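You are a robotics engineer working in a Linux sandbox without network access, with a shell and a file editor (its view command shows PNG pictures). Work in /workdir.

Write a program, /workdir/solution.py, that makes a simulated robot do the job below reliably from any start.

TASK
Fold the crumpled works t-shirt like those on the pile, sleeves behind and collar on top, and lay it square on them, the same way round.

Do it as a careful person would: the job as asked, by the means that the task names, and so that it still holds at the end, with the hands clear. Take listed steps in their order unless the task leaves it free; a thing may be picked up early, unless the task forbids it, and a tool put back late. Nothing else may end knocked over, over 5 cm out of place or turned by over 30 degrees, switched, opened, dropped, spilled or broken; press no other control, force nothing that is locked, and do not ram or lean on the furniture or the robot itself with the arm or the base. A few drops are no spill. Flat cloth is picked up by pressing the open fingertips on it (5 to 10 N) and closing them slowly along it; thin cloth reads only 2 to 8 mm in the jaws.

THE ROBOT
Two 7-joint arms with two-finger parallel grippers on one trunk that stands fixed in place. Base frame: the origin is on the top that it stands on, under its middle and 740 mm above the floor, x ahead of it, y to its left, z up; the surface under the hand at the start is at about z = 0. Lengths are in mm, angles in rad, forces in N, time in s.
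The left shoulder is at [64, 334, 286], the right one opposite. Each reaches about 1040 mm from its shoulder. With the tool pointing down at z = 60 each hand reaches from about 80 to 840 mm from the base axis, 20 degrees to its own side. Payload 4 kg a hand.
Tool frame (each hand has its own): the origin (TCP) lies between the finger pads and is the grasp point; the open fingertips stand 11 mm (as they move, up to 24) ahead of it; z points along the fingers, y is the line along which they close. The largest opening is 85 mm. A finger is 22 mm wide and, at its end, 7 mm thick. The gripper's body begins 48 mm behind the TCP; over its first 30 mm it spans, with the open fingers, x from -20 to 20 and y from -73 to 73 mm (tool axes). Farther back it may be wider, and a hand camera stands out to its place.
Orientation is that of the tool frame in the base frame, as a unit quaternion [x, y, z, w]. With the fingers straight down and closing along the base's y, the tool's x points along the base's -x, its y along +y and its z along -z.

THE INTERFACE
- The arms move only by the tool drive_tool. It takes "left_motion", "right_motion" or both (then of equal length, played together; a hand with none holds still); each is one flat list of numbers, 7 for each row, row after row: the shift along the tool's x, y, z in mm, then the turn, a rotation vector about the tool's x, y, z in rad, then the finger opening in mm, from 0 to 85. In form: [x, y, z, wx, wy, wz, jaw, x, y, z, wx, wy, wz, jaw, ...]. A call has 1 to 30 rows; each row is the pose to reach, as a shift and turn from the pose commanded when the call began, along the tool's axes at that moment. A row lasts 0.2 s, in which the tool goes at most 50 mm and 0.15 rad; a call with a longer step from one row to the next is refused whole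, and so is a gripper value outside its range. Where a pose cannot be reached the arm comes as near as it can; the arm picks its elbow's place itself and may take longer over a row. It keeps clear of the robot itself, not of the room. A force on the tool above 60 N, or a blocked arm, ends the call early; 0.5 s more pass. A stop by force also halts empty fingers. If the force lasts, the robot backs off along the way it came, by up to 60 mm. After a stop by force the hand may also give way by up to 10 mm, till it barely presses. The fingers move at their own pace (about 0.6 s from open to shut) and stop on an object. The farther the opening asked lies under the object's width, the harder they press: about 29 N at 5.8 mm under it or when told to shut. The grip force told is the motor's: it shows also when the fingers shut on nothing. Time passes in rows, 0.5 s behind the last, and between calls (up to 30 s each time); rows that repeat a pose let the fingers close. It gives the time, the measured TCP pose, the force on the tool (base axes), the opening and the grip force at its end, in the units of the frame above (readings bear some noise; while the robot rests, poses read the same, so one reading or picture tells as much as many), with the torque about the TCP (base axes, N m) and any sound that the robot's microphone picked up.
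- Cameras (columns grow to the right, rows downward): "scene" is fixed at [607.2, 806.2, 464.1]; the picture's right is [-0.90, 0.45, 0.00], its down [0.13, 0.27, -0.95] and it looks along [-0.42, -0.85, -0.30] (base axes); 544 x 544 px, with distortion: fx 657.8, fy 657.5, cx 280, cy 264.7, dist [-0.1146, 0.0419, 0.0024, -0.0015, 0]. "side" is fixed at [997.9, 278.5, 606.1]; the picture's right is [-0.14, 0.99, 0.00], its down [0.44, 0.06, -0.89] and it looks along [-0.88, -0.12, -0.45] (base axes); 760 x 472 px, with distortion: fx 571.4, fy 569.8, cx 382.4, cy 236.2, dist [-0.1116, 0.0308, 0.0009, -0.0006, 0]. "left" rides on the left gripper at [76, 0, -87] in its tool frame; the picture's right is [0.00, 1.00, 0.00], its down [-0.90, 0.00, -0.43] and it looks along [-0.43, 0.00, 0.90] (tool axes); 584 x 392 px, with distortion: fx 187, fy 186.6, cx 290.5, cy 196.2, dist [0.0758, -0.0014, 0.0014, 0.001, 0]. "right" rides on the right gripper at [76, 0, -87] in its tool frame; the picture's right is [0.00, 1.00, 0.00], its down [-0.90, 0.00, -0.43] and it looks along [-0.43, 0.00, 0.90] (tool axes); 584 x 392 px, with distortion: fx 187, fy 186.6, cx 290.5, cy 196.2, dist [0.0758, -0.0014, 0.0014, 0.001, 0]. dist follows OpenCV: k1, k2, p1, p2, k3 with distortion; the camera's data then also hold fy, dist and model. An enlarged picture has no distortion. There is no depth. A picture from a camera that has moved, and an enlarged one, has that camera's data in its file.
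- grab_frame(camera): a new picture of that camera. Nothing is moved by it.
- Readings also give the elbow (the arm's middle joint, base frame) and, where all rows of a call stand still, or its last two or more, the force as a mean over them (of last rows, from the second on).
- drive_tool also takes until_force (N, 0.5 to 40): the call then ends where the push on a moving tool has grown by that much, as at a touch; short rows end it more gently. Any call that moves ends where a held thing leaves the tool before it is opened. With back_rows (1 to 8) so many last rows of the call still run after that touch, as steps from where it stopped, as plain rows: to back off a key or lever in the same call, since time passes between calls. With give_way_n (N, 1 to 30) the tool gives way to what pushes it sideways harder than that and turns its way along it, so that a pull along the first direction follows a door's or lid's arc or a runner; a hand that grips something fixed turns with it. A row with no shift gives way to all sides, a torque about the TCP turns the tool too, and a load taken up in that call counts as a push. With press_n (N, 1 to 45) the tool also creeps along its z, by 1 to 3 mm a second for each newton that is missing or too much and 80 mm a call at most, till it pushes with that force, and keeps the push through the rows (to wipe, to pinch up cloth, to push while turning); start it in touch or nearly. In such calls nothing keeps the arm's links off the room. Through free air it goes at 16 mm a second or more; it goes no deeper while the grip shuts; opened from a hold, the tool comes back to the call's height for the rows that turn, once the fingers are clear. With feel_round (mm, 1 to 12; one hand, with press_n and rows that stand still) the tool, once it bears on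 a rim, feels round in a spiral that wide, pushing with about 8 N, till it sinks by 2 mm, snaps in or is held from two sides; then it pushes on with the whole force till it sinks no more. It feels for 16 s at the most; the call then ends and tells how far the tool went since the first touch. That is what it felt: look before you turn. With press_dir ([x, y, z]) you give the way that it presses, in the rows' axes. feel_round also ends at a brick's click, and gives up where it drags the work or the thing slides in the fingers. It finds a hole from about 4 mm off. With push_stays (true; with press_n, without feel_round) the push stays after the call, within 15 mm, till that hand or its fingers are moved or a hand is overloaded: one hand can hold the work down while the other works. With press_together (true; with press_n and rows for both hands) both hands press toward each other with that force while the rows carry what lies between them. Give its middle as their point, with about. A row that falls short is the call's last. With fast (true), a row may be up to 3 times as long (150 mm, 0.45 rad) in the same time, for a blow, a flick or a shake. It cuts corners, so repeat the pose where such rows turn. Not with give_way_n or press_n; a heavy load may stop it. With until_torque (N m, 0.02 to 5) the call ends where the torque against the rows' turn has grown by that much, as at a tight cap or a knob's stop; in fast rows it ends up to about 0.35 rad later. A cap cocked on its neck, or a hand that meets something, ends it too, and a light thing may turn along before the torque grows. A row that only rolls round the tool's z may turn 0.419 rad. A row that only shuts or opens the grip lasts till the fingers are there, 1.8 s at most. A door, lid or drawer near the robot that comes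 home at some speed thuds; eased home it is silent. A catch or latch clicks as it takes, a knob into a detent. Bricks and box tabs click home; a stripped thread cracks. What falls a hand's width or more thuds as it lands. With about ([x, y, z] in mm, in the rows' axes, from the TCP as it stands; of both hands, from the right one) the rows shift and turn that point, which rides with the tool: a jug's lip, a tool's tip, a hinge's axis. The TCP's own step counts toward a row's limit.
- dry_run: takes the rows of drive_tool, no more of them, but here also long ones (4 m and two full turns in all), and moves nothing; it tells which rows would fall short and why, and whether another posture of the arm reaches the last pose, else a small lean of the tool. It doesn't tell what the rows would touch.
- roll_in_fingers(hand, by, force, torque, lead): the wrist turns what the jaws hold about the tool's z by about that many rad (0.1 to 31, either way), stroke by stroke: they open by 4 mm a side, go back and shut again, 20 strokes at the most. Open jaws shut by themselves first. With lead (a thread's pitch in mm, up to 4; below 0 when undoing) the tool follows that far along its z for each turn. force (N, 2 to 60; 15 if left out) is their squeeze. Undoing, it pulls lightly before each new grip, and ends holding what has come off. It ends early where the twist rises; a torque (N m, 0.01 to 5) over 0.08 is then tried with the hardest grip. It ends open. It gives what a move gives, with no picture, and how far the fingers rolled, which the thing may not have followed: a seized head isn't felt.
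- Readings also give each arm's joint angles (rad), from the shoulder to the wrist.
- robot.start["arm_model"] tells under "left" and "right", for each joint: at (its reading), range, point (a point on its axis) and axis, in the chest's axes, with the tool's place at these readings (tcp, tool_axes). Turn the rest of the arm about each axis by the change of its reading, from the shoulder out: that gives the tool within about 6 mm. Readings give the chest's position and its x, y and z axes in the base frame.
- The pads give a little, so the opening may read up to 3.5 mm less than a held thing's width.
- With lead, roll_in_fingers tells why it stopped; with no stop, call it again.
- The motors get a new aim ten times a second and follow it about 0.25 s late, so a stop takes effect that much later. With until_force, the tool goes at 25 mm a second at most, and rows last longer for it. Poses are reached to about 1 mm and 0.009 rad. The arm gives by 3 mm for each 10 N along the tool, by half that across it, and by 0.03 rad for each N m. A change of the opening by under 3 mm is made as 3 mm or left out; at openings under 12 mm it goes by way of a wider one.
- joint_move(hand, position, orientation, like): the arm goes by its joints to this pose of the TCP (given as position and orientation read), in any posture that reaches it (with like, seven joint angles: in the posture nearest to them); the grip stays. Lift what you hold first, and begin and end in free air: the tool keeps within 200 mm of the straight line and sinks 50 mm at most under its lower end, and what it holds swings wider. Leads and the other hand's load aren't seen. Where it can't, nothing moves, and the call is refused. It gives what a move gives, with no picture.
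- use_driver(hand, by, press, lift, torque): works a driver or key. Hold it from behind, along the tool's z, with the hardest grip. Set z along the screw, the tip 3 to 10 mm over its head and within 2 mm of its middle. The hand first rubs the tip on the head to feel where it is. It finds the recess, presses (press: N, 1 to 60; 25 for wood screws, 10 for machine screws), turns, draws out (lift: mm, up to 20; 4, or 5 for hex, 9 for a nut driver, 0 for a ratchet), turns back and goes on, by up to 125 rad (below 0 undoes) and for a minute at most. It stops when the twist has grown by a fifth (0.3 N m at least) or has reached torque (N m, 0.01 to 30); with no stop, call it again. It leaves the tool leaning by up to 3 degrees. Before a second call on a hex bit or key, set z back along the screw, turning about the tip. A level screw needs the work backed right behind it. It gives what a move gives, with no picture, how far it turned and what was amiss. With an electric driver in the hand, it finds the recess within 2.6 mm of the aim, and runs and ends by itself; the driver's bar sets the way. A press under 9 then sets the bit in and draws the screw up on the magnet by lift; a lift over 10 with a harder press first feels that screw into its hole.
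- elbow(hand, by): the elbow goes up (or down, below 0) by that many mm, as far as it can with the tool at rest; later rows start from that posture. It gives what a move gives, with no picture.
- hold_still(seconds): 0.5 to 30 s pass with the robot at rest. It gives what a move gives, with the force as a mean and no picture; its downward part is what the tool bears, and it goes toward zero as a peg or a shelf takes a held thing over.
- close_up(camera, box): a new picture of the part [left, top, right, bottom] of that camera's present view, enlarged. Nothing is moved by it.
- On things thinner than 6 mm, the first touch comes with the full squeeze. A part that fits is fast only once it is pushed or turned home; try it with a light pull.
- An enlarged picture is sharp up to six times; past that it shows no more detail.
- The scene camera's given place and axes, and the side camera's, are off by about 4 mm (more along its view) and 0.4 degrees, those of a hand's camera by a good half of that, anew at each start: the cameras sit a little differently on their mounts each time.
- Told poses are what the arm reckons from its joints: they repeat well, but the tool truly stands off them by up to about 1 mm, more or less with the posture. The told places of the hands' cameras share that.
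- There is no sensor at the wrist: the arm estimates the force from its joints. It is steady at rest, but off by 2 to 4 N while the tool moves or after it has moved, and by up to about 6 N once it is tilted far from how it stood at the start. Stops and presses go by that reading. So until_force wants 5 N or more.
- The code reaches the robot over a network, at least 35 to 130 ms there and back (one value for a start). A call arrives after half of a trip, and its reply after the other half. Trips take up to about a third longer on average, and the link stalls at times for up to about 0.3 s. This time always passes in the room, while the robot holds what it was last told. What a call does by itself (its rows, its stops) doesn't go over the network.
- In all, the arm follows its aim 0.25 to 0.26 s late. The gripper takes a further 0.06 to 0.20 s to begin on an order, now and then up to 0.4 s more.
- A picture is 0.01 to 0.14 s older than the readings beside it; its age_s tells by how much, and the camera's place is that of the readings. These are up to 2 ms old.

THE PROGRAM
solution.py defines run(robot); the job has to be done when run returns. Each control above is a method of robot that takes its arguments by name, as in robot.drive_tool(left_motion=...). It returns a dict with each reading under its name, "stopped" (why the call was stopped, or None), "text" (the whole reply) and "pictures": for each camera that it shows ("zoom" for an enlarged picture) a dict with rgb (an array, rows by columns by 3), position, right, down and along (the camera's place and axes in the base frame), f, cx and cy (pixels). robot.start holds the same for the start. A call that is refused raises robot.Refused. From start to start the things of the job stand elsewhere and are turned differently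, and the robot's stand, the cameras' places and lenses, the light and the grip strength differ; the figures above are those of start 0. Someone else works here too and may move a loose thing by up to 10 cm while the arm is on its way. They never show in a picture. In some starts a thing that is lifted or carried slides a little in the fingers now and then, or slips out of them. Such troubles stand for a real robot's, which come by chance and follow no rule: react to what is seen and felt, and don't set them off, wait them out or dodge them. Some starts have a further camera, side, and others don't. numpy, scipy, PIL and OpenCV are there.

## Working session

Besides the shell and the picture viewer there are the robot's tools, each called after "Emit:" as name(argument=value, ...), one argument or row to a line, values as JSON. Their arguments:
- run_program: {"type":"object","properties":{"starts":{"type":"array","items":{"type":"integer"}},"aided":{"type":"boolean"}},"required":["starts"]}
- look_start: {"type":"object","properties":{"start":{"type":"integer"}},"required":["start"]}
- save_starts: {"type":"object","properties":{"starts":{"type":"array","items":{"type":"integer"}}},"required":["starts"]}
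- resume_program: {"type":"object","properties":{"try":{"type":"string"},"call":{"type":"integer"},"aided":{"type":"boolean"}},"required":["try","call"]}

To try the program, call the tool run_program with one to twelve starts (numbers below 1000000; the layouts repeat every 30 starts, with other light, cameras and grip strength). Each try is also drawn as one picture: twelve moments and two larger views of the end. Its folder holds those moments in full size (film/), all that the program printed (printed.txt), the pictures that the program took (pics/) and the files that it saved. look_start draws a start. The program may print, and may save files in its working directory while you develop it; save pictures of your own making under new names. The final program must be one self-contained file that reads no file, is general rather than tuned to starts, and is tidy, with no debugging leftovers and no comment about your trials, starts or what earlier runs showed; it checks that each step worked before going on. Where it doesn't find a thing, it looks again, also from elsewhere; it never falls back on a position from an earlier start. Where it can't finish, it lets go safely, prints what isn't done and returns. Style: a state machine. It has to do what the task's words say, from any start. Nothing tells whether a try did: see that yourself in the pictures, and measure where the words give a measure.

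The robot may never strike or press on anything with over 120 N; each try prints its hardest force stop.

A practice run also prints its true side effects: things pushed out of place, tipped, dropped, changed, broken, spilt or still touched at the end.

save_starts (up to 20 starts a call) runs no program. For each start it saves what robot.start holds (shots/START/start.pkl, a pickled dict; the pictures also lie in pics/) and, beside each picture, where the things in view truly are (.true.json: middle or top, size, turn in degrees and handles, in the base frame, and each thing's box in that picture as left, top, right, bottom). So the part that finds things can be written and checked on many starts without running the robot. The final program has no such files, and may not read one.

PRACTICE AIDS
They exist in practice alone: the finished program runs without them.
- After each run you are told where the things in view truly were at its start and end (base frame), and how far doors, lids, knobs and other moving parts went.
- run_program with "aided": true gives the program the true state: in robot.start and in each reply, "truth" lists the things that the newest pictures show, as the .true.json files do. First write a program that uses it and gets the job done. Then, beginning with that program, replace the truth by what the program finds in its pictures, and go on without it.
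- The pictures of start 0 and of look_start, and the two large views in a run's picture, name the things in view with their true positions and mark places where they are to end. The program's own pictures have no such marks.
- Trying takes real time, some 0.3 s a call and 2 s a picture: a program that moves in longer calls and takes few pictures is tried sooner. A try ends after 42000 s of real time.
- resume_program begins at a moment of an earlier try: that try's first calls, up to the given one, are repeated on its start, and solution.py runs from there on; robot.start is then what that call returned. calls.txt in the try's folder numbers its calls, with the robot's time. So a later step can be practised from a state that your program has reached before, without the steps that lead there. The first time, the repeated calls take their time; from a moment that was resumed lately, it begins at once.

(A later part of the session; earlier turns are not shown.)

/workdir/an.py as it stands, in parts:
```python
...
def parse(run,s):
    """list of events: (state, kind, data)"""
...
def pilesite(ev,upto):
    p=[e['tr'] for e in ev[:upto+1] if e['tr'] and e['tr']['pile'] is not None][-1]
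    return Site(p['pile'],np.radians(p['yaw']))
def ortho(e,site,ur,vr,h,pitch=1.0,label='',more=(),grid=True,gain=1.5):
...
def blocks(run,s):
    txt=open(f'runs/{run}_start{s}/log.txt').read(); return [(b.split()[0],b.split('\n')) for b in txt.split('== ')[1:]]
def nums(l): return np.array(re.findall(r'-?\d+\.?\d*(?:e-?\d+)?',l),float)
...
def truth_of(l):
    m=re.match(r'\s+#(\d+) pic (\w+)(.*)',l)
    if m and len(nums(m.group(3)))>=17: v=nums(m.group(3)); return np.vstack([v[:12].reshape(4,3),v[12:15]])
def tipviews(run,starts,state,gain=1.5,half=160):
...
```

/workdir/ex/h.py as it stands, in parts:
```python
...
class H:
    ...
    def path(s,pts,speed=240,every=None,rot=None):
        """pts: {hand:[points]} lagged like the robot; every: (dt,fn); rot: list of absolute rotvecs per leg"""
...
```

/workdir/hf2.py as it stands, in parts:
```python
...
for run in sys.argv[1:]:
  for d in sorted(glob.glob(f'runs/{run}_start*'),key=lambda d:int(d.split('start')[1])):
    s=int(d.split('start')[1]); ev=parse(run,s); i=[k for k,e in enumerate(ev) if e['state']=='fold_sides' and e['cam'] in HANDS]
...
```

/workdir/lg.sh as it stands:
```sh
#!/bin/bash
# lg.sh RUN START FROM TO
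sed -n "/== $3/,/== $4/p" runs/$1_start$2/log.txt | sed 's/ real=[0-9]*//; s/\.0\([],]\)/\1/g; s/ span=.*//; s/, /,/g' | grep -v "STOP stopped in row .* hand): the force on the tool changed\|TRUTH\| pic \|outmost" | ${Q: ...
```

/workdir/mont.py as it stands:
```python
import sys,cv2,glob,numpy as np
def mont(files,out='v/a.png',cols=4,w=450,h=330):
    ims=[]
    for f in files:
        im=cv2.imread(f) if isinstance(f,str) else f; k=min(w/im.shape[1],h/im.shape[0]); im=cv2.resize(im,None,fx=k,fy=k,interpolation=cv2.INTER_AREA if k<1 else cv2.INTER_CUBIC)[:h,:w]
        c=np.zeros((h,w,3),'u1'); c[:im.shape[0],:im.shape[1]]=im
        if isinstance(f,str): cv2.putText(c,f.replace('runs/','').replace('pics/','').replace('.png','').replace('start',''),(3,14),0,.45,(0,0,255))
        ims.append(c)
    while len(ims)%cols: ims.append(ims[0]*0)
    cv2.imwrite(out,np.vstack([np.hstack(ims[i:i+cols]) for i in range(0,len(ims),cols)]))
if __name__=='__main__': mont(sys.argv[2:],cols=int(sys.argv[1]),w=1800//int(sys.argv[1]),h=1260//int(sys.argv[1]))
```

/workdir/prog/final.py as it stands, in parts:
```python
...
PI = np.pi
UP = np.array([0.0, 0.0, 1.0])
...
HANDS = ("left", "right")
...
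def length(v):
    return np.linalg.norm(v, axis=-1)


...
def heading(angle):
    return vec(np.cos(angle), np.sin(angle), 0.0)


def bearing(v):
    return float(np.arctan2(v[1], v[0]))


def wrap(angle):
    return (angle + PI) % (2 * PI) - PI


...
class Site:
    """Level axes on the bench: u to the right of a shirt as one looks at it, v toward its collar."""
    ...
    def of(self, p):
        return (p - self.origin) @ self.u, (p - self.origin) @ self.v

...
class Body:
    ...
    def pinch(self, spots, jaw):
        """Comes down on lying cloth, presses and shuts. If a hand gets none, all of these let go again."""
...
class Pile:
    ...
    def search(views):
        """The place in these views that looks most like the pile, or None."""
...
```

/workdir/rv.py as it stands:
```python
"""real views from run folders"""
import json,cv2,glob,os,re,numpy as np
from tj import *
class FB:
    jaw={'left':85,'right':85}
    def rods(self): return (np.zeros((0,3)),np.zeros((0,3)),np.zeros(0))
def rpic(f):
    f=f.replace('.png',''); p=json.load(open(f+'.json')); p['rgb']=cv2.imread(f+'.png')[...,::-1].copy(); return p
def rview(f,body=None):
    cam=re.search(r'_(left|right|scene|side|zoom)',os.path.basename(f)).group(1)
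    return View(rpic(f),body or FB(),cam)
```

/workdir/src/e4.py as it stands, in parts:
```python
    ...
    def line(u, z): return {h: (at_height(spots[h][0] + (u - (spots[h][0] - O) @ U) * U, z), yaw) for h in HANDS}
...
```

```bash
cd /workdir && for s in 44 46; do grep -E '^==|->|Set back|STOP|ORACLE|text|bench' runs/014_start$s/log.txt | grep -v "outmost\|changed by as much\|pinch_tip" | sed 's/ span=.*//' | cut -c1-200; done; cat an.py
```

```text
== survey t=0.0
  refit(View, True) -> Pile([ 176.5 -628. ],271.3,280x360,38)
  refit(View, False) -> Pile([ 176.7 -628. ],271.3,278x358,39)
  plan() -> True
== pick_up t=47.1
  best_spot(<lambda>) -> ([230.   0.   0.], [1. 0. 0.])
  pinch({left: [ 171.99 -303.57    0.     -0.49   -0.26    0.14   -0.  ]}, 45) -> True
== place_pile t=61.1
  best_spot(<lambda>) -> ([590.  70.   0.], [1. 0. 0.])
  refit(View, False) -> Pile([ 176.91 -628.49],271.3,279x358,39)
  refit(View, False) -> Pile([ 389.23 -604.73],269.1,282x363,39)
  refit(View, False) -> Pile([ 423.73 -286.35],271.3,282x363,39)
  refit(View, False) -> Pile([ 421.15 -256.4 ],271.3,282x363,39)
  push_pile(Site([ 418.2  -247.47],271.3), 24) -> True
== take_lowest t=114.4
  best_spot(<lambda>) -> ([590.  70.   0.], [1. 0. 0.])
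  hanging_length(left) -> 680.1
  best_spot(<lambda>, <15>) -> ([450. 130.   0.], [-0.03  1.    0.  ])
  pinch({right: [465.04 214.4    0.    -0.77   0.     0.     0.  ]}, 45) -> True
== examine t=144.1
  best_spot(margins, <-0>) -> ([570. 220.   0.], [ 0.98 -0.2   0.  ])
  stretch(810.0) -> 602.3
  ORACLE near [[487. 599. 580.  32.] [447.   6.  33. 578.]] drop [358.  10.  28.  20.] vision drop_one_hold truth drop_one_hold
== drop_one_hold t=153.3
  best_spot(<lambda>) -> ([450.  80.   0.], [1. 0. 0.])
== take_lowest t=156.3
  best_spot(<lambda>) -> ([570. 110.   0.], [1. 0. 0.])
  hanging_length(right) -> 649.4
  best_spot(<lambda>, <-15>) -> ([400. 160.   0.], [ 0.27 -0.96  0.  ])
  pinch({left: [340.79 161.9    0.     1.16   0.     0.     0.  ]}, 45) -> True
== examine t=185.6
  best_spot(margins, <-0>) -> ([570. 220.   0.], [ 0.98 -0.2   0.  ])
  stretch(810.0) -> 659.0
  ORACLE near [[530. 658. 636.  20.] [454.  10.  35. 654.]] drop [362.   9.  24.  11.] vision drop_one_hold truth drop_one_hold
== drop_one_hold t=199.1
  best_spot(<lambda>) -> ([450.  80.   0.], [1. 0. 0.])
== take_lowest t=204.2
  best_spot(<lambda>) -> ([590.  70.   0.], [1. 0. 0.])
  hanging_length(left) -> 749.8
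  best_spot(<lambda>, <15>) -> ([450. 130.   0.], [-0.03  1.    0.  ])
  pinch({right: [449.71 167.65   0.    -0.79   0.     0.     0.  ]}, 45) -> True
== examine t=236.0
  best_spot(margins, <-0>) -> ([570. 220.   0.], [ 0.98 -0.2   0.  ])
  stretch(810.0) -> 785.1
  ORACLE near [[525. 781. 672.  19.] [446.  13. 446. 782.]] drop [288.  18. 386.  13.] vision take_sleeve truth take_sleeve
== take_sleeve t=247.1
  best_spot(<lambda>, [-0.2 -0.1  0.   0.1  0.2]) -> ([410.  90.   0.], [1. 0. 0.])
  pinch({right: [356.39  65.47   0.    -0.7    0.     0.     0.  ]}, 45) -> True
== examine t=264.9
  best_spot(margins, <-0>) -> ([570. 220.   0.], [ 0.98 -0.2   0.  ])
  stretch(810.0) -> 709.4
  ORACLE near [[482. 750. 718.  19.] [751. 509.  12. 705.]] drop [467. 492.  -4.  12.] vision spread truth spread
== spread t=276.3
== fold_across t=292.2
  find_seams((View, View), Site([ 161.22 -262.25],271.3)) -> ([479.19 -35.04   0.  ], [ 466.33 -441.43    0.  ])
  pinch({left: [479.19 -35.04   0.     4.73   0.     0.     0.  ], right: [ 466.33 -441.43    0.      4.73    0.      0.      0.  ]}, 50) -> True
  stretch(455.0) -> 438.9
== fold_sides t=331.3
  find(View, Site([ 364.37 -117.64],271.3), surface) -> Site([ 364.23 -111.65],271.3)
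  find_side_fold(View, Site([ 203.06 -121.27],271.3)) -> (-146.8, -8.0)
  pinch({right: [213.75  25.75   0.     0.02   0.    -0.     0.  ], left: [431.7   30.66   0.     0.02   0.    -0.     0.  ]}, 50) -> True
== inspect t=366.6
  find(View, Site([ 421.15 -256.4 ],271.3), 67.2) -> Site([ 413.29 -258.9 ],273.6)
  creases(<7453>) -> 0.056
  flaws(View) -> ()
== return_pile t=372.0
      STOP stopped in row 2 (left hand): the force on the tool passed its limit at 60 N (the readings are from after the stop); the commanded pose is now the measured one
      STOP stopped in row 6 (left hand): the arm was blocked (hand on the other arm); the commanded pose is now the measured one
      STOP stopped in row 2 (left hand): the arm was blocked (hand on the other arm); the commanded pose is now the measured one
      STOP stopped in row 2 (left hand): the arm was blocked (hand on the other arm); the commanded pose is now the measured one
Set back: the hands did not get there (stopped in row 2 (left hand): the arm was blocked (hand on the other arm); the commanded pose is now the measured one)
== finish t=390.6
      STOP stopped in row 4 (left hand): the arm was blocked (hand on the other arm); the commanded pose is now the measured one
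      STOP stopped in row 4 (left hand): the arm was blocked (hand on the other arm); the commanded pose is now the measured one
      STOP stopped in row 4 (left hand): the arm was blocked (hand on the other arm); the commanded pose is now the measured one
Set back: the hands did not get there (stopped in row 4 (left hand): the arm was blocked (hand on the other arm); the commanded pose is now the measured one)
bench -223.0 515.0 home Pile([ 176.7 -628. ],271.3,278x358,39) station Pile([ 418.2  -247.47],271.3,278x358,39) (0, -260) (-140, -215) ('right', 'left')
== survey t=0.0
  refit(View, True) -> Pile([ 423.98 -461.54],316.3,282x362,38)
  refit(View, False) -> Pile([ 422.91 -461.21],316.3,280x361,40)
  plan() -> True
== pick_up t=44.4
  best_spot(<lambda>) -> ([230.   0.   0.], [1. 0. 0.])
  pinch({left: [ 213.86 -269.12    0.     -1.15    0.      0.      0.  ]}, 45) -> True
== place_pile t=57.6
  best_spot(<lambda>) -> ([530.  50.   0.], [1. 0. 0.])
  refit(View, False) -> Pile([ 423.28 -461.84],316.5,280x361,40)
  refit(View, False) -> Pile([ 515.11 -347.36],313.9,282x362,40)
  refit(View, False) -> Pile([ 493.79 -313.4 ],316.3,282x362,40)
  push_pile(Site([ 504.34 -303.83],316.3), 24) -> True
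== take_lowest t=86.1
  best_spot(<lambda>) -> ([530.  50.   0.], [1. 0. 0.])
  hanging_length(left) -> 720.3
  best_spot(<lambda>, <15>) -> ([ 310. -190.    0.], [0.07 1.   0.  ])
  pinch({right: [ 322.65 -136.14    0.     -1.06    0.      0.      0.  ]}, 45) -> True
== examine t=111.9
  best_spot(margins, <-0>) -> ([ 320. -220.    0.], [ 1. -0.  0.])
  stretch(810.0) -> 779.1
  ORACLE near [[532. 795. 637.  17.] [462.  23. 489. 766.]] drop [306.  -9. 394.  -6.] vision take_sleeve truth take_sleeve
== take_sleeve t=123.2
  best_spot(<lambda>, [-0.2 -0.1  0.   0.1  0.2]) -> ([ 300. -230.    0.], [1. 0. 0.])
      STOP stopped in row 6 (left hand): the force on the tool passed its limit at 64 N (the readings are from after the stop); the commanded pose is now the measured one
      STOP stopped in row 3 (left hand): the force on the tool passed its limit at 64 N (the readings are from after the stop); the commanded pose is now the measured one
Set back: the hands did not get there (None)
== recover t=132.8
== take_lowest t=134.8
  best_spot(<lambda>) -> ([450. 110.   0.], [1. 0. 0.])
  hanging_length(right) -> 765.0
  best_spot(<lambda>, <-15>) -> ([360.  90.   0.], [ 0.17 -0.99  0.  ])
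  pinch({left: [415.92 -28.94   0.     0.91   0.     0.     0.  ]}, 45) -> True
== examine t=168.8
  best_spot(margins, <-0>) -> ([ 320. -220.    0.], [ 1. -0.  0.])
  stretch(810.0) -> 765.7
  ORACLE near [[580. 782. 439.  29.] [458.  22. 487. 761.]] drop [340. -20. 250.  27.] vision drop_one_hold truth drop_one_hold
== drop_one_hold t=179.9
  best_spot(<lambda>) -> ([360.   0.   0.], [1. 0. 0.])
== take_lowest t=185.2
  best_spot(<lambda>) -> ([450. 110.   0.], [1. 0. 0.])
  hanging_length(right) -> 769.6
  best_spot(<lambda>, <-15>) -> ([360.  90.   0.], [ 0.17 -0.99  0.  ])
  pinch({left: [330.74  76.26   0.     0.95   0.     0.     0.  ]}, 45) -> True
== examine t=217.1
  best_spot(margins, <-0>) -> ([ 320. -220.    0.], [ 1. -0.  0.])
  stretch(810.0) -> 779.8
  ORACLE near [[568. 798. 599.  86.] [415.  23. 506. 791.]] drop [290. -12. 388.  72.] vision take_sleeve truth take_sleeve
== take_sleeve t=227.4
  best_spot(<lambda>, [-0.2 -0.1  0.   0.1  0.2]) -> ([ 300. -200.    0.], [1. 0. 0.])
  pinch({right: [ 291.63 -199.62    0.     -0.53    0.      0.      0.  ]}, 45) -> True
== examine t=247.8
  best_spot(margins, <-0>) -> ([ 320. -220.    0.], [ 1. -0.  0.])
      STOP stopped in row 6 (left hand): the held thing left the tool; the commanded pose is now the measured one
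Set back: the cloth slipped out of the fingers
== recover t=258.2
== take_lowest t=260.1
  best_spot(<lambda>) -> ([450. 110.   0.], [1. 0. 0.])
  hanging_length(right) -> 781.0
  best_spot(<lambda>, <-15>) -> ([360.  90.   0.], [ 0.17 -0.99  0.  ])
  pinch({left: [370.49  15.32   0.     0.91   0.     0.     0.  ]}, 45) -> True
== examine t=290.4
  best_spot(margins, <-0>) -> ([ 320. -220.    0.], [ 1. -0.  0.])
  stretch(810.0) -> 809.3
  ORACLE near [[ 33. 436. 818. 450.] [834. 558.  16. 697.]] drop [-13. 283. -11. 385.] vision take_sleeve truth take_sleeve
== take_sleeve t=301.4
bench -223.0 521.0 home Pile([ 422.91 -461.21],316.3,280x361,40) station Pile([ 504.34 -303.83],316.3,280x361,40) (0, -171) (-140, -190) ('right', 'left')
"""analysis helpers for real runs"""
from rv import *
from mont import mont
import ast
def parse(run,s):
    """list of events: (state, kind, data)"""
    d=f'runs/{run}_start{s}'; L=open(d+'/log.txt').read().split('\n'); st=None; out=[]; t=0; n={}
    files=[f for f in sorted(glob.glob(d+'/pics/*.png')) if not os.path.basename(f).startswith('000')]; k=0
    for l in L:
        if l.startswith('== '): st=l.split()[1]; n[st]=n.get(st,0)+1
        m=re.search(r' t=([0-9.]+)',l)
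        if m: t=float(m.group(1))
        m=re.match(r'\s+#(\d+) pic (\w+)(.*)',l)
        if m:
            f=files[k]; k+=1; tr=None
            nums=re.findall(r'-?\d+\.?\d*',m.group(3))
            if len(nums)>=17: v=np.array(nums,float); tr=dict(C=v[:12].reshape(4,3),neck=v[12:15],top=v[16],pile=v[17:20] if len(v)>=21 else None,yaw=v[20] if len(v)>=21 else None)
            out.append(dict(state=st,n=n[st],cam=m.group(2),f=f,t=t,tr=tr,call=int(m.group(1))))
    return out
def pilesite(ev,upto):
    p=[e['tr'] for e in ev[:upto+1] if e['tr'] and e['tr']['pile'] is not None][-1]
    return Site(p['pile'],np.radians(p['yaw']))
def ortho(e,site,ur,vr,h,pitch=1.0,label='',more=(),grid=True,gain=1.5):
    ch=Map([rview(x['f']) for x in (e,*more)],site,ur,vr,pitch,h)
    im=np.clip(ch.rgb*gain,0,255).astype('u1')[::-1,:,::-1].copy(); P=lambda u,v:(int(round((u-ur[0])/pitch)),int(round((vr[1]-v)/pitch)))
    if grid:
        for u in range(-1000,1001,100):
            for v in range(-1000,1001,100): cv2.drawMarker(im,P(u,v),(0,0,255),0,5)
        for a in (-143,143):
            for b in (-186,186): cv2.drawMarker(im,P(a,b),(0,255,255),0,15)
    if e['tr']:
        for nm,p in zip(['H0','H1','S2','S3','N'],[*e['tr']['C'],e['tr']['neck']]): cv2.circle(im,P(*site.of(p)),3,(0,255,0),-1); cv2.putText(im,nm,P(*site.of(p)),0,.45,(0,255,0))
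    cv2.putText(im,label,(5,18),0,.6,(0,0,255),2); return im
def blocks(run,s):
    txt=open(f'runs/{run}_start{s}/log.txt').read(); return [(b.split()[0],b.split('\n')) for b in txt.split('== ')[1:]]
def nums(l): return np.array(re.findall(r'-?\d+\.?\d*(?:e-?\d+)?',l),float)
def tips(l): return {h:np.array(ast.literal_eval(m.group(1)),float) for h in 'lr' for m in [re.search(r'\| '+h+r' (\[.*?\])',l)] if m}
def truth_of(l):
    m=re.match(r'\s+#(\d+) pic (\w+)(.*)',l)
    if m and len(nums(m.group(3)))>=17: v=nums(m.group(3)); return np.vstack([v[:12].reshape(4,3),v[12:15]])
def tipviews(run,starts,state,gain=1.5,half=160):
    ims=[]
    for s in starts:
        ev=parse(run,s); L=open(f'runs/{run}_start{s}/log.txt').read().split('\n')
        for i,l in enumerate(L):
            if l.startswith('  outmost'):
                c=[int(m.group(1)) for x in L[:i] for m in [re.match(r'\s+#(\d+) pic',x)] if m][-1]; e=[e for e in ev if e['call']==c][0]
                if e['state']!=state or e['cam'] not in HANDS: continue
                v=nums(l.split('>,')[1]); way,tip,inw=v[:3],v[3:6],v[6:9]; site=Site(tip,bearing(way)-PI/2)
                im=ortho(e,site,(-half,half),(-half*1.4,half*.6),4.,1.0,f"{s}.{e['n']}",grid=False,gain=gain)
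                P=lambda p:(int(site.of(p)[0]+half),int(half*.6-site.of(p)[1])); cv2.circle(im,P(tip),3,(0,0,255),-1); cv2.circle(im,P(tip+20*inw),8,(0,255,255),1); ims.append(im)
    return ims
```

```bash
cd /workdir && python3 - <<'E'
from an import *
ims=tipviews('014',[40,44,46,67,68,72,60,61,62,83,69],'take_lowest',gain=1.3,half=200)
mont(ims,cols=7,w=270,h=270); print(len(ims))
E
```

```text
18
```

View /workdir/v/a.png

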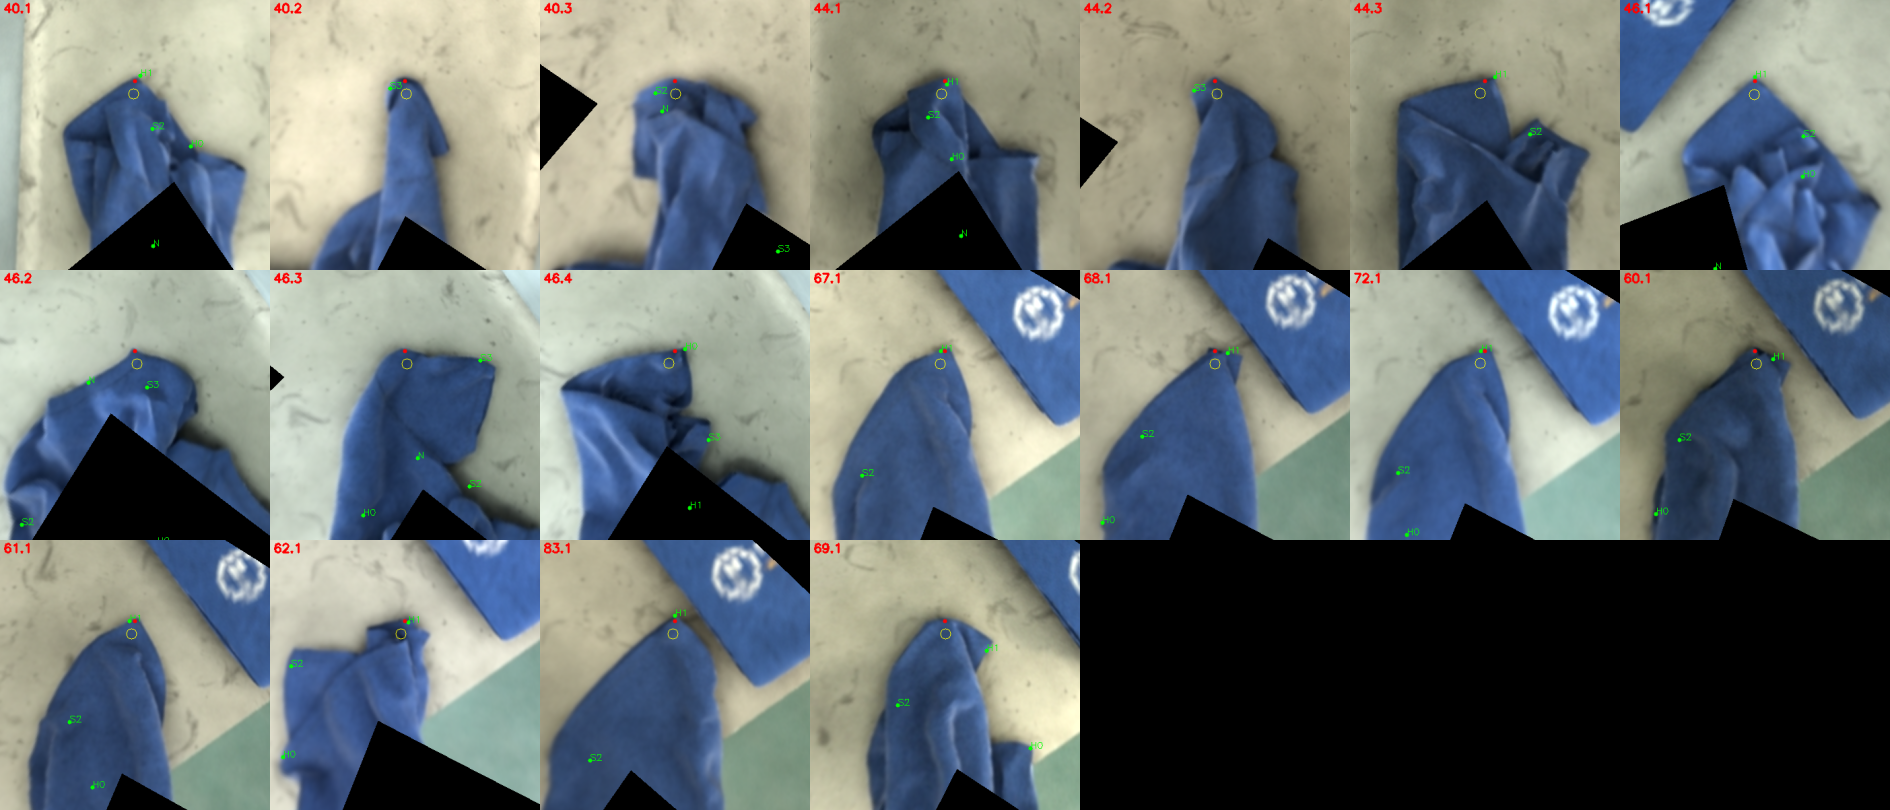

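```bash
cd /workdir && python3 - <<'E'
from an import *
for run,ss in(('014',[40,44,46,67,68,71,72,60,61,62,83,69]),):
  for s in ss:
    B=blocks(run,s)
    b=[x for n,x in B if n=='pick_up'][0]; pl=[l for l in b if l.startswith('  pinch({')][-1]; N=nums(pl)
    tr=[truth_of(l) for l in b if truth_of(l) is not None][-1]; w=re.findall(r' w([0-9.]+)',[l for l in b if 'press_n' in l][-1])
    ev=parse(run,s); site=pilesite(ev,len(ev)-1)
    d=np.array(site.of(N[:3]))-np.array(site.of(tr[3]))
    b=[x for n,x in B if n=='take_lowest'][0]; i=[k for k,l in enumerate(b) if 'hanging_length' in l][0]; t2=truth_of(b[i-1])
    hd=np.array(site.of(tr[3]))-np.array(site.of(tr[2]))
    print(s,'pinch-S3 (u,v)',d.round(),'heap dir',round(np.degrees(bearing(hd))),'yaw',round(np.degrees(wrap(N[3]-site.angle))),'tilt',N[4:6],'w',w,'hang',nums(b[i])[-1],'drops H0 H1 S2 S3 N',(850-t2[:,2]).round())
E
python3 - <<'E'
import sys; sys.path.insert(0,'/workdir')
import os; os.chdir('/workdir')
from an import *
ims=[]
for s in [40,44,46,67,68,71,72,60,61,62,83,69]:
    ev=parse('014',s); e=[e for e in ev if e['state']=='pick_up' and e['cam'] in HANDS][-1]
    b=[x for n,x in blocks('014',s) if n=='pick_up'][0]; N=nums([l for l in b if l.startswith('  pinch({')][-1])
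    C=e['tr']['C']; site=Site(C[3],bearing(C[3]-C[2])-PI/2)
    im=ortho(e,site,(-150,150),(-220,80),6.,0.8,str(s),grid=False,gain=1.4)
    P=lambda p:(int((site.of(p)[0]+150)/.8),int((80-site.of(p)[1])/.8)); y=heading(N[3]+PI/2)
    cv2.line(im,P(N[:3]-22*y),P(N[:3]+22*y),(0,255,255),1); cv2.circle(im,P(N[:3]),4,(0,255,255),1); ims.append(im)
mont(ims,cols=6,w=320,h=320)
E
```

```text
40 pinch-S3 (u,v) [ 4. 33.] heap dir -18 yaw 53 tilt [-0.42  0.28] w ['7.6'] hang 674.5 drops H0 H1 S2 S3 N [472. 688. 599.  11. 288.]
44 pinch-S3 (u,v) [ 4. 33.] heap dir -18 yaw 61 tilt [-0.26  0.14] w ['7.6'] hang 680.1 drops H0 H1 S2 S3 N [467. 687. 596.  20. 291.]
46 pinch-S3 (u,v) [19. 29.] heap dir -35 yaw -24 tilt [0. 0.] w ['7.9'] hang 720.3 drops H0 H1 S2 S3 N [515. 732. 629.  -3. 287.]
67 pinch-S3 (u,v) [24. 21.] heap dir -48 yaw -35 tilt [0. 0.] w ['8.0'] hang 729.9 drops H0 H1 S2 S3 N [504. 720. 624.  15. 282.]
68 pinch-S3 (u,v) [31. 21.] heap dir -62 yaw -44 tilt [0. 0.] w ['8.4'] hang 710.5 drops H0 H1 S2 S3 N [480. 706. 605.  18. 282.]
71 pinch-S3 (u,v) [25. 26.] heap dir -51 yaw -36 tilt [0. 0.] w ['8.7'] hang 705.1 drops H0 H1 S2 S3 N [481. 705. 606.  21. 289.]
72 pinch-S3 (u,v) [19. 30.] heap dir -32 yaw -23 tilt [0. 0.] w ['8.1'] hang 724.3 drops H0 H1 S2 S3 N [505. 720. 624.  18. 287.]
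60 pinch-S3 (u,v) [ 6. 33.] heap dir -22 yaw -17 tilt [0. 0.] w ['8.5'] hang 710.0 drops H0 H1 S2 S3 N [483. 705. 605.  13. 289.]
61 pinch-S3 (u,v) [29. 21.] heap dir -56 yaw -40 tilt [0. 0.] w ['8.7'] hang 725.4 drops H0 H1 S2 S3 N [504. 720. 626.  19. 287.]
62 pinch-S3 (u,v) [17. 33.] heap dir -32 yaw -20 tilt [0. 0.] w ['8.6'] hang 709.6 drops H0 H1 S2 S3 N [475. 704. 602.  17. 289.]
83 pinch-S3 (u,v) [23. 22.] heap dir -43 yaw -30 tilt [0. 0.] w ['6.5'] hang 724.4 drops H0 H1 S2 S3 N [501. 721. 625.  11. 283.]
69 pinch-S3 (u,v) [31. 21.] heap dir -64 yaw -45 tilt [0. 0.] w ['8.8'] hang 694.9 drops H0 H1 S2 S3 N [487. 695. 593.  18. 282.]
```

View /workdir/v/a.png

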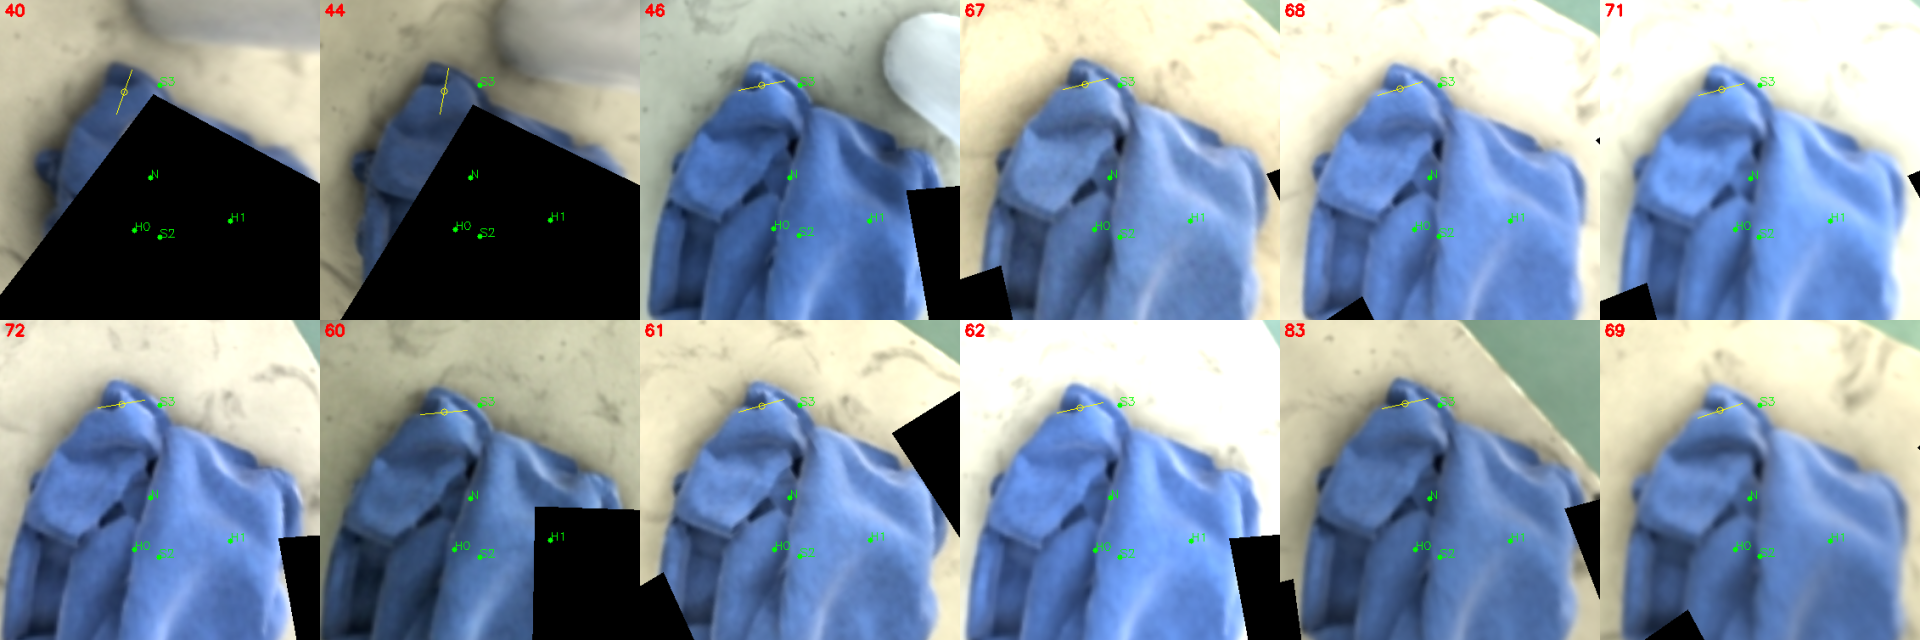

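```bash
cd /workdir && python3 - <<'E'
from an import *
deg=lambda a:int(round(np.degrees(wrap(a))))
for run in('013','014'):
  for d in sorted(glob.glob(f'runs/{run}_start*')):
    s=int(d.split('start')[1]); B=blocks(run,s)
    for j,b in enumerate([x for n,x in B if n=='take_lowest']):
        i=[k for k,l in enumerate(b) if 'hanging_length' in l]
        if not i: continue
        i=i[0]; t2=truth_of(b[i-1]); way=nums(b[i+1].split('->')[1])[3:6]; holder=re.search(r'hanging_length\((\w+)',b[i]).group(1)
        T=[truth_of(l) for l in b[i:] if truth_of(l) is not None]; om=[l for l in b if 'outmost' in l]
        if not om: continue
        k=b.index(om[0]); t4=truth_of(b[k-1]); t3=T[0]; v=nums(om[0].split('>,')[1]); tip=v[3:6]
        top=t2[:4,2].argmax(); order=np.argsort(t2[:4,2]); lo,nx=order[:2]
        sep=(t4[nx]-tip); 
        print(run,s,j,holder[0],'top',top,'low',lo,nx,'dz',int(t2[nx,2]-t2[lo,2]),'| S2-H1',deg(bearing(t2[nx]-t2[lo])),int(length((t2[nx]-t2[lo])[:2])),'-> start',deg(bearing(t3[nx]-t3[lo])),int(length((t3[nx]-t3[lo])[:2])),'N',deg(bearing(t3[4]-t3[top])),'way',deg(bearing(way)),'rel',deg(bearing(t3[nx]-t3[lo])-bearing(way)),'| sep along',int(sep@way),'side',int(sep@np.cross(UP,way)),'lo',int(length((t4[lo]-tip)[:2])))
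E
```

```text
Traceback (most recent call last):
  File "<stdin>", line 9, in <module>
IndexError: list index out of range
```

```bash
cd /workdir && cat > tr1.py <<'E'
from an import *
deg=lambda a:int(round(np.degrees(wrap(a))))
for run in sys.argv[1:]:
  for d in sorted(glob.glob(f'runs/{run}_start*')):
    s=int(d.split('start')[1]); B=blocks(run,s)
    for j,b in enumerate([x for n,x in B if n=='take_lowest']):
        i=[k for k,l in enumerate(b) if 'hanging_length' in l]
        if not i: continue
        i=i[0]; t2=truth_of(b[i-1]); way=nums([l for l in b[i:] if 'best_spot' in l][0].split('->')[1])[3:6]; holder=re.search(r'hanging_length\((\w+)',b[i]).group(1)
        T=[truth_of(l) for l in b[i:] if truth_of(l) is not None]; om=[l for l in b if 'outmost' in l]
        if not om or t2 is None: continue
        k=b.index(om[0]); t4=truth_of(b[k-1]); t3=T[0]; v=nums(om[0].split('>,')[1]); tip=v[3:6]
        top=t2[:4,2].argmax(); order=np.argsort(t2[:4,2]); lo,nx=order[:2]
        sep=(t4[nx]-tip); 
        print(run,s,j,holder[0],'top',top,'low',lo,nx,'dz',int(t2[nx,2]-t2[lo,2]),'| nx-lo',deg(bearing(t2[nx]-t2[lo])),int(length((t2[nx]-t2[lo])[:2])),'N',deg(bearing(t2[4]-t2[top])),'z',int(t3[top,2]),deg(bearing(t3[nx]-t3[lo])),int(length((t3[nx]-t3[lo])[:2])),'way',deg(bearing(way)),'rel',deg(bearing(t2[nx]-t2[lo])-bearing(way)),'| along',int(sep@way),'side',int(sep@np.cross(UP,way)),'lo',int(length((t4[lo]-tip)[:2])))
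E
sed -i '1s/^/import sys\n/' tr1.py; python3 tr1.py 013 014
```

```text
Traceback (most recent call last):
  File "/workdir/tr1.py", line 10, in <module>
    i=i[0]; t2=truth_of(b[i-1]); way=nums([l for l in b[i:] if 'best_spot' in l][0].split('->')[1])[3:6]; holder=re.search(r'hanging_length\((\w+)',b[i]).group(1)
                                          ~~~~~~~~~~~~~~~~~~~~~~~~~~~~~~~~~~~~~~^^^
IndexError: list index out of range
```

```bash
cd /workdir && sed -i "s/        if not i: continue/        if not i or not any('outmost' in l for l in b): continue/" tr1.py; python3 tr1.py 013 014
```

```text
Traceback (most recent call last):
  File "/workdir/tr1.py", line 10, in <module>
    i=i[0]; t2=truth_of(b[i-1]); way=nums([l for l in b[i:] if 'best_spot' in l][0].split('->')[1])[3:6]; holder=re.search(r'hanging_length\((\w+)',b[i]).group(1)
                                          ~~~~~~~~~~~~~~~~~~~~~~~~~~~~~~~~~~~~~~^^^
IndexError: list index out of range
```

```bash
cd /workdir && grep -A3 -B3 hanging_length runs/013_start30/log.txt | cut -c1-200 | head -20; sed -i "s/way=nums(\[l for l in b\[i:\] if 'best_spot' in l\]\[0\]/way=nums([l for l in b if 'best_spot' in l][-1]/" tr1.py; python3 tr1.py 013 014
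```

```text
   #40 drive 6  t=82.7 real=1934 | r [323, 328, 850] w5.7 F[0, -1, -3] q[1.1, 0.3, -0.2, 0.6, 0.2, 0.8, -1.3]
   #41 drive 7  t=84.6 real=2022 | l [554, 630, 131] w84.8 F[0, 0, 1] q[-0.7, 1.1, -0.0, 0.5, -0.3, 1.8, 1.3]
   #42 pic left [[301.0, 273.0, 358.0], [335.0, 414.0, 140.0], [323.0, 380.0, 227.0], [333.0, 330.0, 836.0]] [344.0, 276.0, 556.0] 0.08 866.0 [538.0, 355.0, 29.0] 49.0
  hanging_length(right) -> 729.9
   #43 drive 7  t=86.8 real=2136 | l [427, 462, 330] w84.8 F[-1, 1, 0] q[-0.2, 0.2, 0.1, 1.5, -0.0, 1.5, 0.4] | r [322, 328, 815] w5.7 F[-1, -2, -2] q[1.1, 0.3, -0.2, 0.6, 0.2, 0.9, -1.2]
   #44 drive 14  t=90.3 real=2300 | r [417, -214, 460] w5.2 F[0, -1, -1] q[0.4, 0.2, 0.1, 1.1, -0.0, 1.8, -1.7]
   #45 pic side [[354.0, -134.0, 2.0], [389.0, 201.0, 2.0], [346.0, 66.0, 1.0], [403.0, -218.0, 451.0]] [395.0, -203.0, 150.0] 0.2 481.0 [538.0, 355.0, 29.0] 49.0
013 30 0 r top 3 low 1 2 dz 87 | nx-lo -109 36 N -78 z 451 -108 141 way -80 rel -29 | along 125 side -67 lo 2
013 31 0 r top 3 low 1 2 dz 97 | nx-lo -138 63 N -119 z 436 -123 190 way -80 rel -58 | along 141 side -121 lo 7
013 32 1 r top 3 low 1 2 dz 90 | nx-lo -136 84 N -88 z 457 -116 192 way -80 rel -56 | along 156 side -113 lo 1
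013 33 0 r top 3 low 1 2 dz 103 | nx-lo -172 153 N -153 z 441 -126 117 way -80 rel -92 | along 82 side -78 lo 6
013 34 0 r top 3 low 1 2 dz 93 | nx-lo -104 36 N -118 z 437 -112 203 way -80 rel -24 | along 170 side -109 lo 2
013 37 0 r top 3 low 1 2 dz 100 | nx-lo -172 85 N -138 z 434 -142 107 way -80 rel -92 | along 51 side -96 lo 1
013 37 1 l top 1 low 3 2 dz 69 | nx-lo 32 152 N -20 z 266 58 188 way 69 rel -37 | along 191 side 33 lo 70
013 38 0 r top 3 low 1 2 dz 97 | nx-lo -172 126 N -135 z 437 -124 131 way -80 rel -92 | along 95 side -81 lo 8
013 39 0 r top 3 low 1 2 dz 92 | nx-lo -107 30 N -94 z 439 -120 226 way -80 rel -27 | along 177 side -150 lo 6
013 41 0 r top 3 low 1 2 dz 100 | nx-lo -177 125 N -146 z 439 -130 224 way -80 rel -97 | along 141 side -174 lo 5
013 42 2 r top 3 low 1 2 dz 84 | nx-lo -120 53 N -94 z 446 -107 129 way -80 rel -40 | along 113 side -60 lo 1
013 56 6 r top 3 low 1 2 dz 97 | nx-lo 71 46 N 10 z 440 -104 77 way -80 rel 151 | along 66 side -22 lo 9
014 40 0 l top 3 low 1 2 dz 89 | nx-lo -95 139 N -35 z 385 104 80 way 92 rel 174 | along 70 side 25 lo 11
014 40 1 r top 1 low 3 0 dz 227 | nx-lo -56 130 N 124 z 770 -48 128 way -80 rel 25 | along 337 side 26 lo 24
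014 40 2 r top 0 low 2 3 dz 210 | nx-lo 21 148 N 135 z 863 31 151 way -80 rel 101 | along 253 side 153 lo 33
014 44 0 l top 3 low 1 2 dz 91 | nx-lo -71 124 N 12 z 392 63 56 way 92 rel -163 | along 54 side -24 lo 5
014 44 1 r top 1 low 3 0 dz 186 | nx-lo -53 194 N 10 z 730 -37 180 way -74 rel 22 | along 292 side 54 lo 34
014 44 2 l top 3 low 1 2 dz 96 | nx-lo -153 87 N 54 z 477 123 100 way 92 rel 115 | along 79 side 67 lo 15
014 46 0 l top 3 low 1 2 dz 103 | nx-lo -117 70 N -78 z 815 -163 96 way 86 rel 157 | along 82 side 72 lo 5
014 46 1 r top 1 low 3 2 dz 255 | nx-lo 149 139 N 128 z 861 147 133 way -80 rel -131 | along 259 side -169 lo 56
014 46 2 r top 1 low 3 2 dz 260 | nx-lo 163 83 N 21 z 856 145 74 way -80 rel -117 | along 202 side 96 lo 112
014 46 3 r top 2 low 0 3 dz 98 | nx-lo 111 161 N 28 z 860 97 160 way -80 rel -168 | along 132 side 50 lo 15
014 60 0 r top 3 low 1 2 dz 100 | nx-lo -171 92 N -145 z 779 -160 123 way -80 rel -90 | along 132 side -112 lo 29
014 61 0 r top 3 low 1 2 dz 94 | nx-lo -124 42 N -94 z 447 -111 174 way -80 rel -44 | along 150 side -97 lo 8
014 62 0 r top 3 low 1 2 dz 102 | nx-lo -177 102 N -163 z 429 -150 185 way -80 rel -97 | along 67 side -169 lo 5
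014 67 0 r top 3 low 1 2 dz 96 | nx-lo -131 58 N -87 z 444 -113 218 way -80 rel -51 | along 185 side -123 lo 5
014 68 0 r top 3 low 1 2 dz 101 | nx-lo 174 85 N -137 z 426 -126 177 way -80 rel -106 | along 127 side -108 lo 18
014 69 0 r top 3 low 1 2 dz 102 | nx-lo -176 90 N -126 z 406 -138 155 way -80 rel -96 | along 125 side -70 lo 75
014 71 0 r top 3 low 1 2 dz 99 | nx-lo 174 94 N -155 z 769 -165 110 way -80 rel -106 | along 118 side -130 lo 5
014 71 1 r top 3 low 1 0 dz 96 | nx-lo 76 113 N -69 z 573 71 117 way -80 rel 156 | along 7 side 43 lo 6
014 71 2 l top 0 low 2 3 dz 204 | nx-lo 21 143 N -142 z 478 42 301 way 74 rel -53 | along 247 side -155 lo 8
014 72 0 r top 3 low 1 2 dz 96 | nx-lo -133 70 N -93 z 443 -115 218 way -80 rel -53 | along 181 side -129 lo 5
014 83 0 r top 3 low 1 2 dz 96 | nx-lo -134 60 N -65 z 445 -111 249 way -80 rel -54 | along 208 side -126 lo 7
```

```bash
cd /workdir && W=260 ./lg.sh 014 44 place_pile take_lowest | head -32; W=260 ./lg.sh 014 44 inspect finish | head -22;  W=260 ./lg.sh 014 46 take_sleeve recover | head -12
```

```text
== place_pile t=61.1
  best_spot(<lambda>) -> ([590.  70.   0.],[1. 0. 0.])
   #31 drive 26  t=67.0 | l [594,67,844] w7.2 F[-4,2,-5] q[-0,0.2,-0.9,0.6,0.4,1.1,-0.6] | r [426,-464,331] w85.2 F[0,0,0] q[-0.3,0.2,0,1.5,-0,1.5,0.4]
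   #33 drive 12  t=70.2 | r [177,-603,420] w85.2 F[0,0,0] q[-0.7,-0,0.4,1.5,0,1.7,-0.4]
  refit(View,False) -> Pile([ 176.91 -628.49],271.3,279x358,39)
   #36 drive 17  t=75.3 | r [-33,-633,4] w85.2 F[-1,-1,0] q[-1.6,0.6,0.4,2.3,-0.7,0.4,-0.6]
   #38 drive 13  t=78.5 | r [239,-601,6] w86.0 F[-5,0,8] q[-0.6,0.6,0.5,2.3,-0.8,0.4,-1.3]
   #40 drive 6  t=81.3 | r [205,-604,230] w85.2 F[-1,0,0] q[-0.2,0.1,1,2,-0.1,1.1,-1.9]
   #41 drive 12  t=84.3 | r [425,-572,420] w85.2 F[-1,-2,1] q[-0.2,0.3,0.6,1.1,-0.2,1.8,-0.8]
  refit(View,False) -> Pile([ 389.23 -604.73],269.1,282x363,39)
   #44 drive 12  t=88.4 | r [395,-775,4] w85.2 F[-1,0,0] q[-0.7,0.9,0.5,1.4,-0.5,0.9,-0.3]
   #46 drive 18  t=92.6 | r [420,-397,6] w85.6 F[-1,-4,8] q[0.2,0.6,0.5,2.1,-0.6,0.5,-0.7]
   #48 drive 6  t=94.5 | r [420,-429,229] w85.2 F[-1,0,1] q[0.3,0.2,0.8,1.8,-0.2,1.1,-1.1]
   #49 drive 23  t=99.6 | r [418,-275,422] w85.2 F[-1,0,0] q[0.3,0.1,0.2,1.3,-0,1.7,1.5]
  refit(View,False) -> Pile([ 423.73 -286.35],271.3,282x363,39)
   #52 drive 28  t=106.1 | r [428,-460,6] w85.6 F[-2,0,9] q[0,0.7,0.5,2.1,-0.6,0.6,-0.6]
   #54 drive 3  t=107.4 | r [425,-401,6] w86.8 F[0,-7,15] q[0.2,0.7,0.5,2.1,-0.7,0.5,-0.7]
   #55 drive 6  t=109.3 | r [422,-426,227] w85.2 F[-2,-1,0] q[0.4,0.3,0.8,1.8,-0.2,1.2,-1]
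   #56 drive 23  t=114.4 | r [420,-275,420] w85.2 F[-1,0,0] q[0.4,0.1,0.3,1.3,-0,1.7,1.5]
  refit(View,False) -> Pile([ 421.15 -256.4 ],271.3,282x363,39)
  push_pile(Site([ 418.2  -247.47],271.3),24) -> True
== take_lowest t=114.4
== inspect t=366.6
   #182 drive 16  t=371.1 | l [372,-157,440] w85.2 F[-2,1,-4] q[0.8,0.6,-0.5,0.6,0.3,1.8,0.4] | r [425,-464,329] w85.2 F[0,0,2] q[-0.3,0.2,0.1,1.5,-0,1.5,0.4]
   #183 elbow 0 {'hand': 'left','by': 24.477102890366382} t=372.0 | l [372,-157,440] w85.2 F[-2,1,-4] q[0.8,0.6,-0.5,0.6,0.3,1.8,0.4] elbow [222.9,155,632.1] ideal [181. 140. 642.]
  find(View,Site([ 421.15 -256.4 ],271.3),67.2) -> Site([ 413.29 -258.9 ],273.6)
  creases(<7453>) -> 0.056
  flaws(View) -> ()
== return_pile t=372.0
   #185 drive 11  t=376.1 | l [417,-100,5] w86.0 F[-2,2,3] q[0.2,1,-0.6,1.9,0.1,0,0.9] | r [426,-464,330] w85.2 F[0,-1,1] q[-0.3,0.2,0.1,1.5,-0,1.4,0.4]
   #186 drive 18  t=377.1 | l [417,-111,5] w85.6 F[-2,2,2] q[0.2,1,-0.6,1.9,0.1,0.1,0.9]
      STOP stopped in row 2 (left hand): the force on the tool passed its limit at 60 N (the readings are from after the stop); the commanded pose is now the measured one
   #187 elbow 0 {'hand': 'left','by': 54.911114063366654} t=381.1 | l [417,-109,4] w85.6 F[-2,1,2] q[0.4,0.9,-0.3,1.9,-1.4,0.3,2.4] elbow [350.9,203.1,562.2] ideal [313. 149. 570.]
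   #188 drive 18  t=385.3 | l [391,-491,5] w85.2 F[-2,2,0] q[1.2,1.4,0.4,0.5,-0.9,0.8,0.8]
   #189 drive 6  t=387.7 | l [386,-450,165] w85.2 F[-3,3,-4] q[1.2,1.1,0.5,0.6,-0.8,1.1,0.7]
      STOP stopped in row 6 (left hand): the arm was blocked (hand on the other arm); the commanded pose is now the measured one
   #190 drive 2  t=389.1 | l [387,-452,171] w85.2 F[-1,3,-4] q[1.2,1.1,0.4,0.6,-0.8,1.1,0.7]
      STOP stopped in row 2 (left hand): the arm was blocked (hand on the other arm); the commanded pose is now the measured one
   #191 drive 2  t=390.6 | l [387,-451,173] w85.2 F[-1,2,-4] q[1.2,1.1,0.4,0.6,-0.7,1.1,0.7]
      STOP stopped in row 2 (left hand): the arm was blocked (hand on the other arm); the commanded pose is now the measured one
Set back: the hands did not get there (stopped in row 2 (left hand): the arm was blocked (hand on the other arm); the commanded pose is now the measured one)
== finish t=390.6
== take_sleeve t=123.2
  best_spot(<lambda>,[-0.2 -0.1  0.   0.1  0.2]) -> ([ 300. -230.    0.],[1. 0. 0.])
   #68 drive 8  t=125.5 | l [355,293,390] w4.4 F[1,-2,0] q[0.6,-0.1,0.5,1.6,0,1.6,-0.9] | r [356,-473,390] w4.0 F[1,3,-2] q[0,0,0.5,1.5,-0,1.6,-0.3]
   #69 drive 16  t=127.3 | l [284,297,348] w4.4 F[1,-2,0] q[0.7,-0.3,0.3,1.9,0.1,1.5,-1.1] | r [253,-472,330] w4.0 F[0,4,-1] q[0,-0.2,0.5,1.9,0.1,1.5,-0.3]
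      STOP stopped in row 6 (left hand): the force on the tool passed its limit at 64 N (the readings are from after the stop); the commanded pose is now the measured one
   #71 elbow 0 {'hand': 'right','by': 18.488419131570822} t=128.3 | r [253,-472,329] w4.0 F[2,3,-1] q[0,-0.2,0.5,1.9,0.1,1.5,-0.3] elbow [-29.9,-337.1,697.3] ideal [   1. -287.  701.]
   #72 drive 13  t=129.4 | l [279,299,348] w4.4 F[0,-3,1] q[0.7,-0.3,0.3,1.9,0.1,1.5,-1.1] | r [237,-472,320] w4.0 F[-1,4,-2] q[-0,-0.3,0.5,1.9,0.1,1.4,-0.3]
      STOP stopped in row 3 (left hand): the force on the tool passed its limit at 64 N (the readings are from after the stop); the commanded pose is now the measured one
   #74 elbow 0 {'hand': 'right','by': 20.02358752789405} t=130.4 | r [237,-472,320] w4.0 F[-1,4,-2] q[-0,-0.3,0.5,1.9,0.1,1.4,-0.3] elbow [-45.2,-335.9,693.3] ideal [  -7. -277.  698.]
   #75 drive 13  t=132.8 | l [139,288,229] w4.4 F[0,-2,-1] q[0.6,-0.4,0.1,2.3,0,1.3,-1.3] | r [138,-463,203] w3.5 F[-1,3,-1] q[-0.1,-0.4,0.6,2.4,0.3,1.1,-0.2]
Set back: the hands did not get there (None)
== recover t=132.8
```

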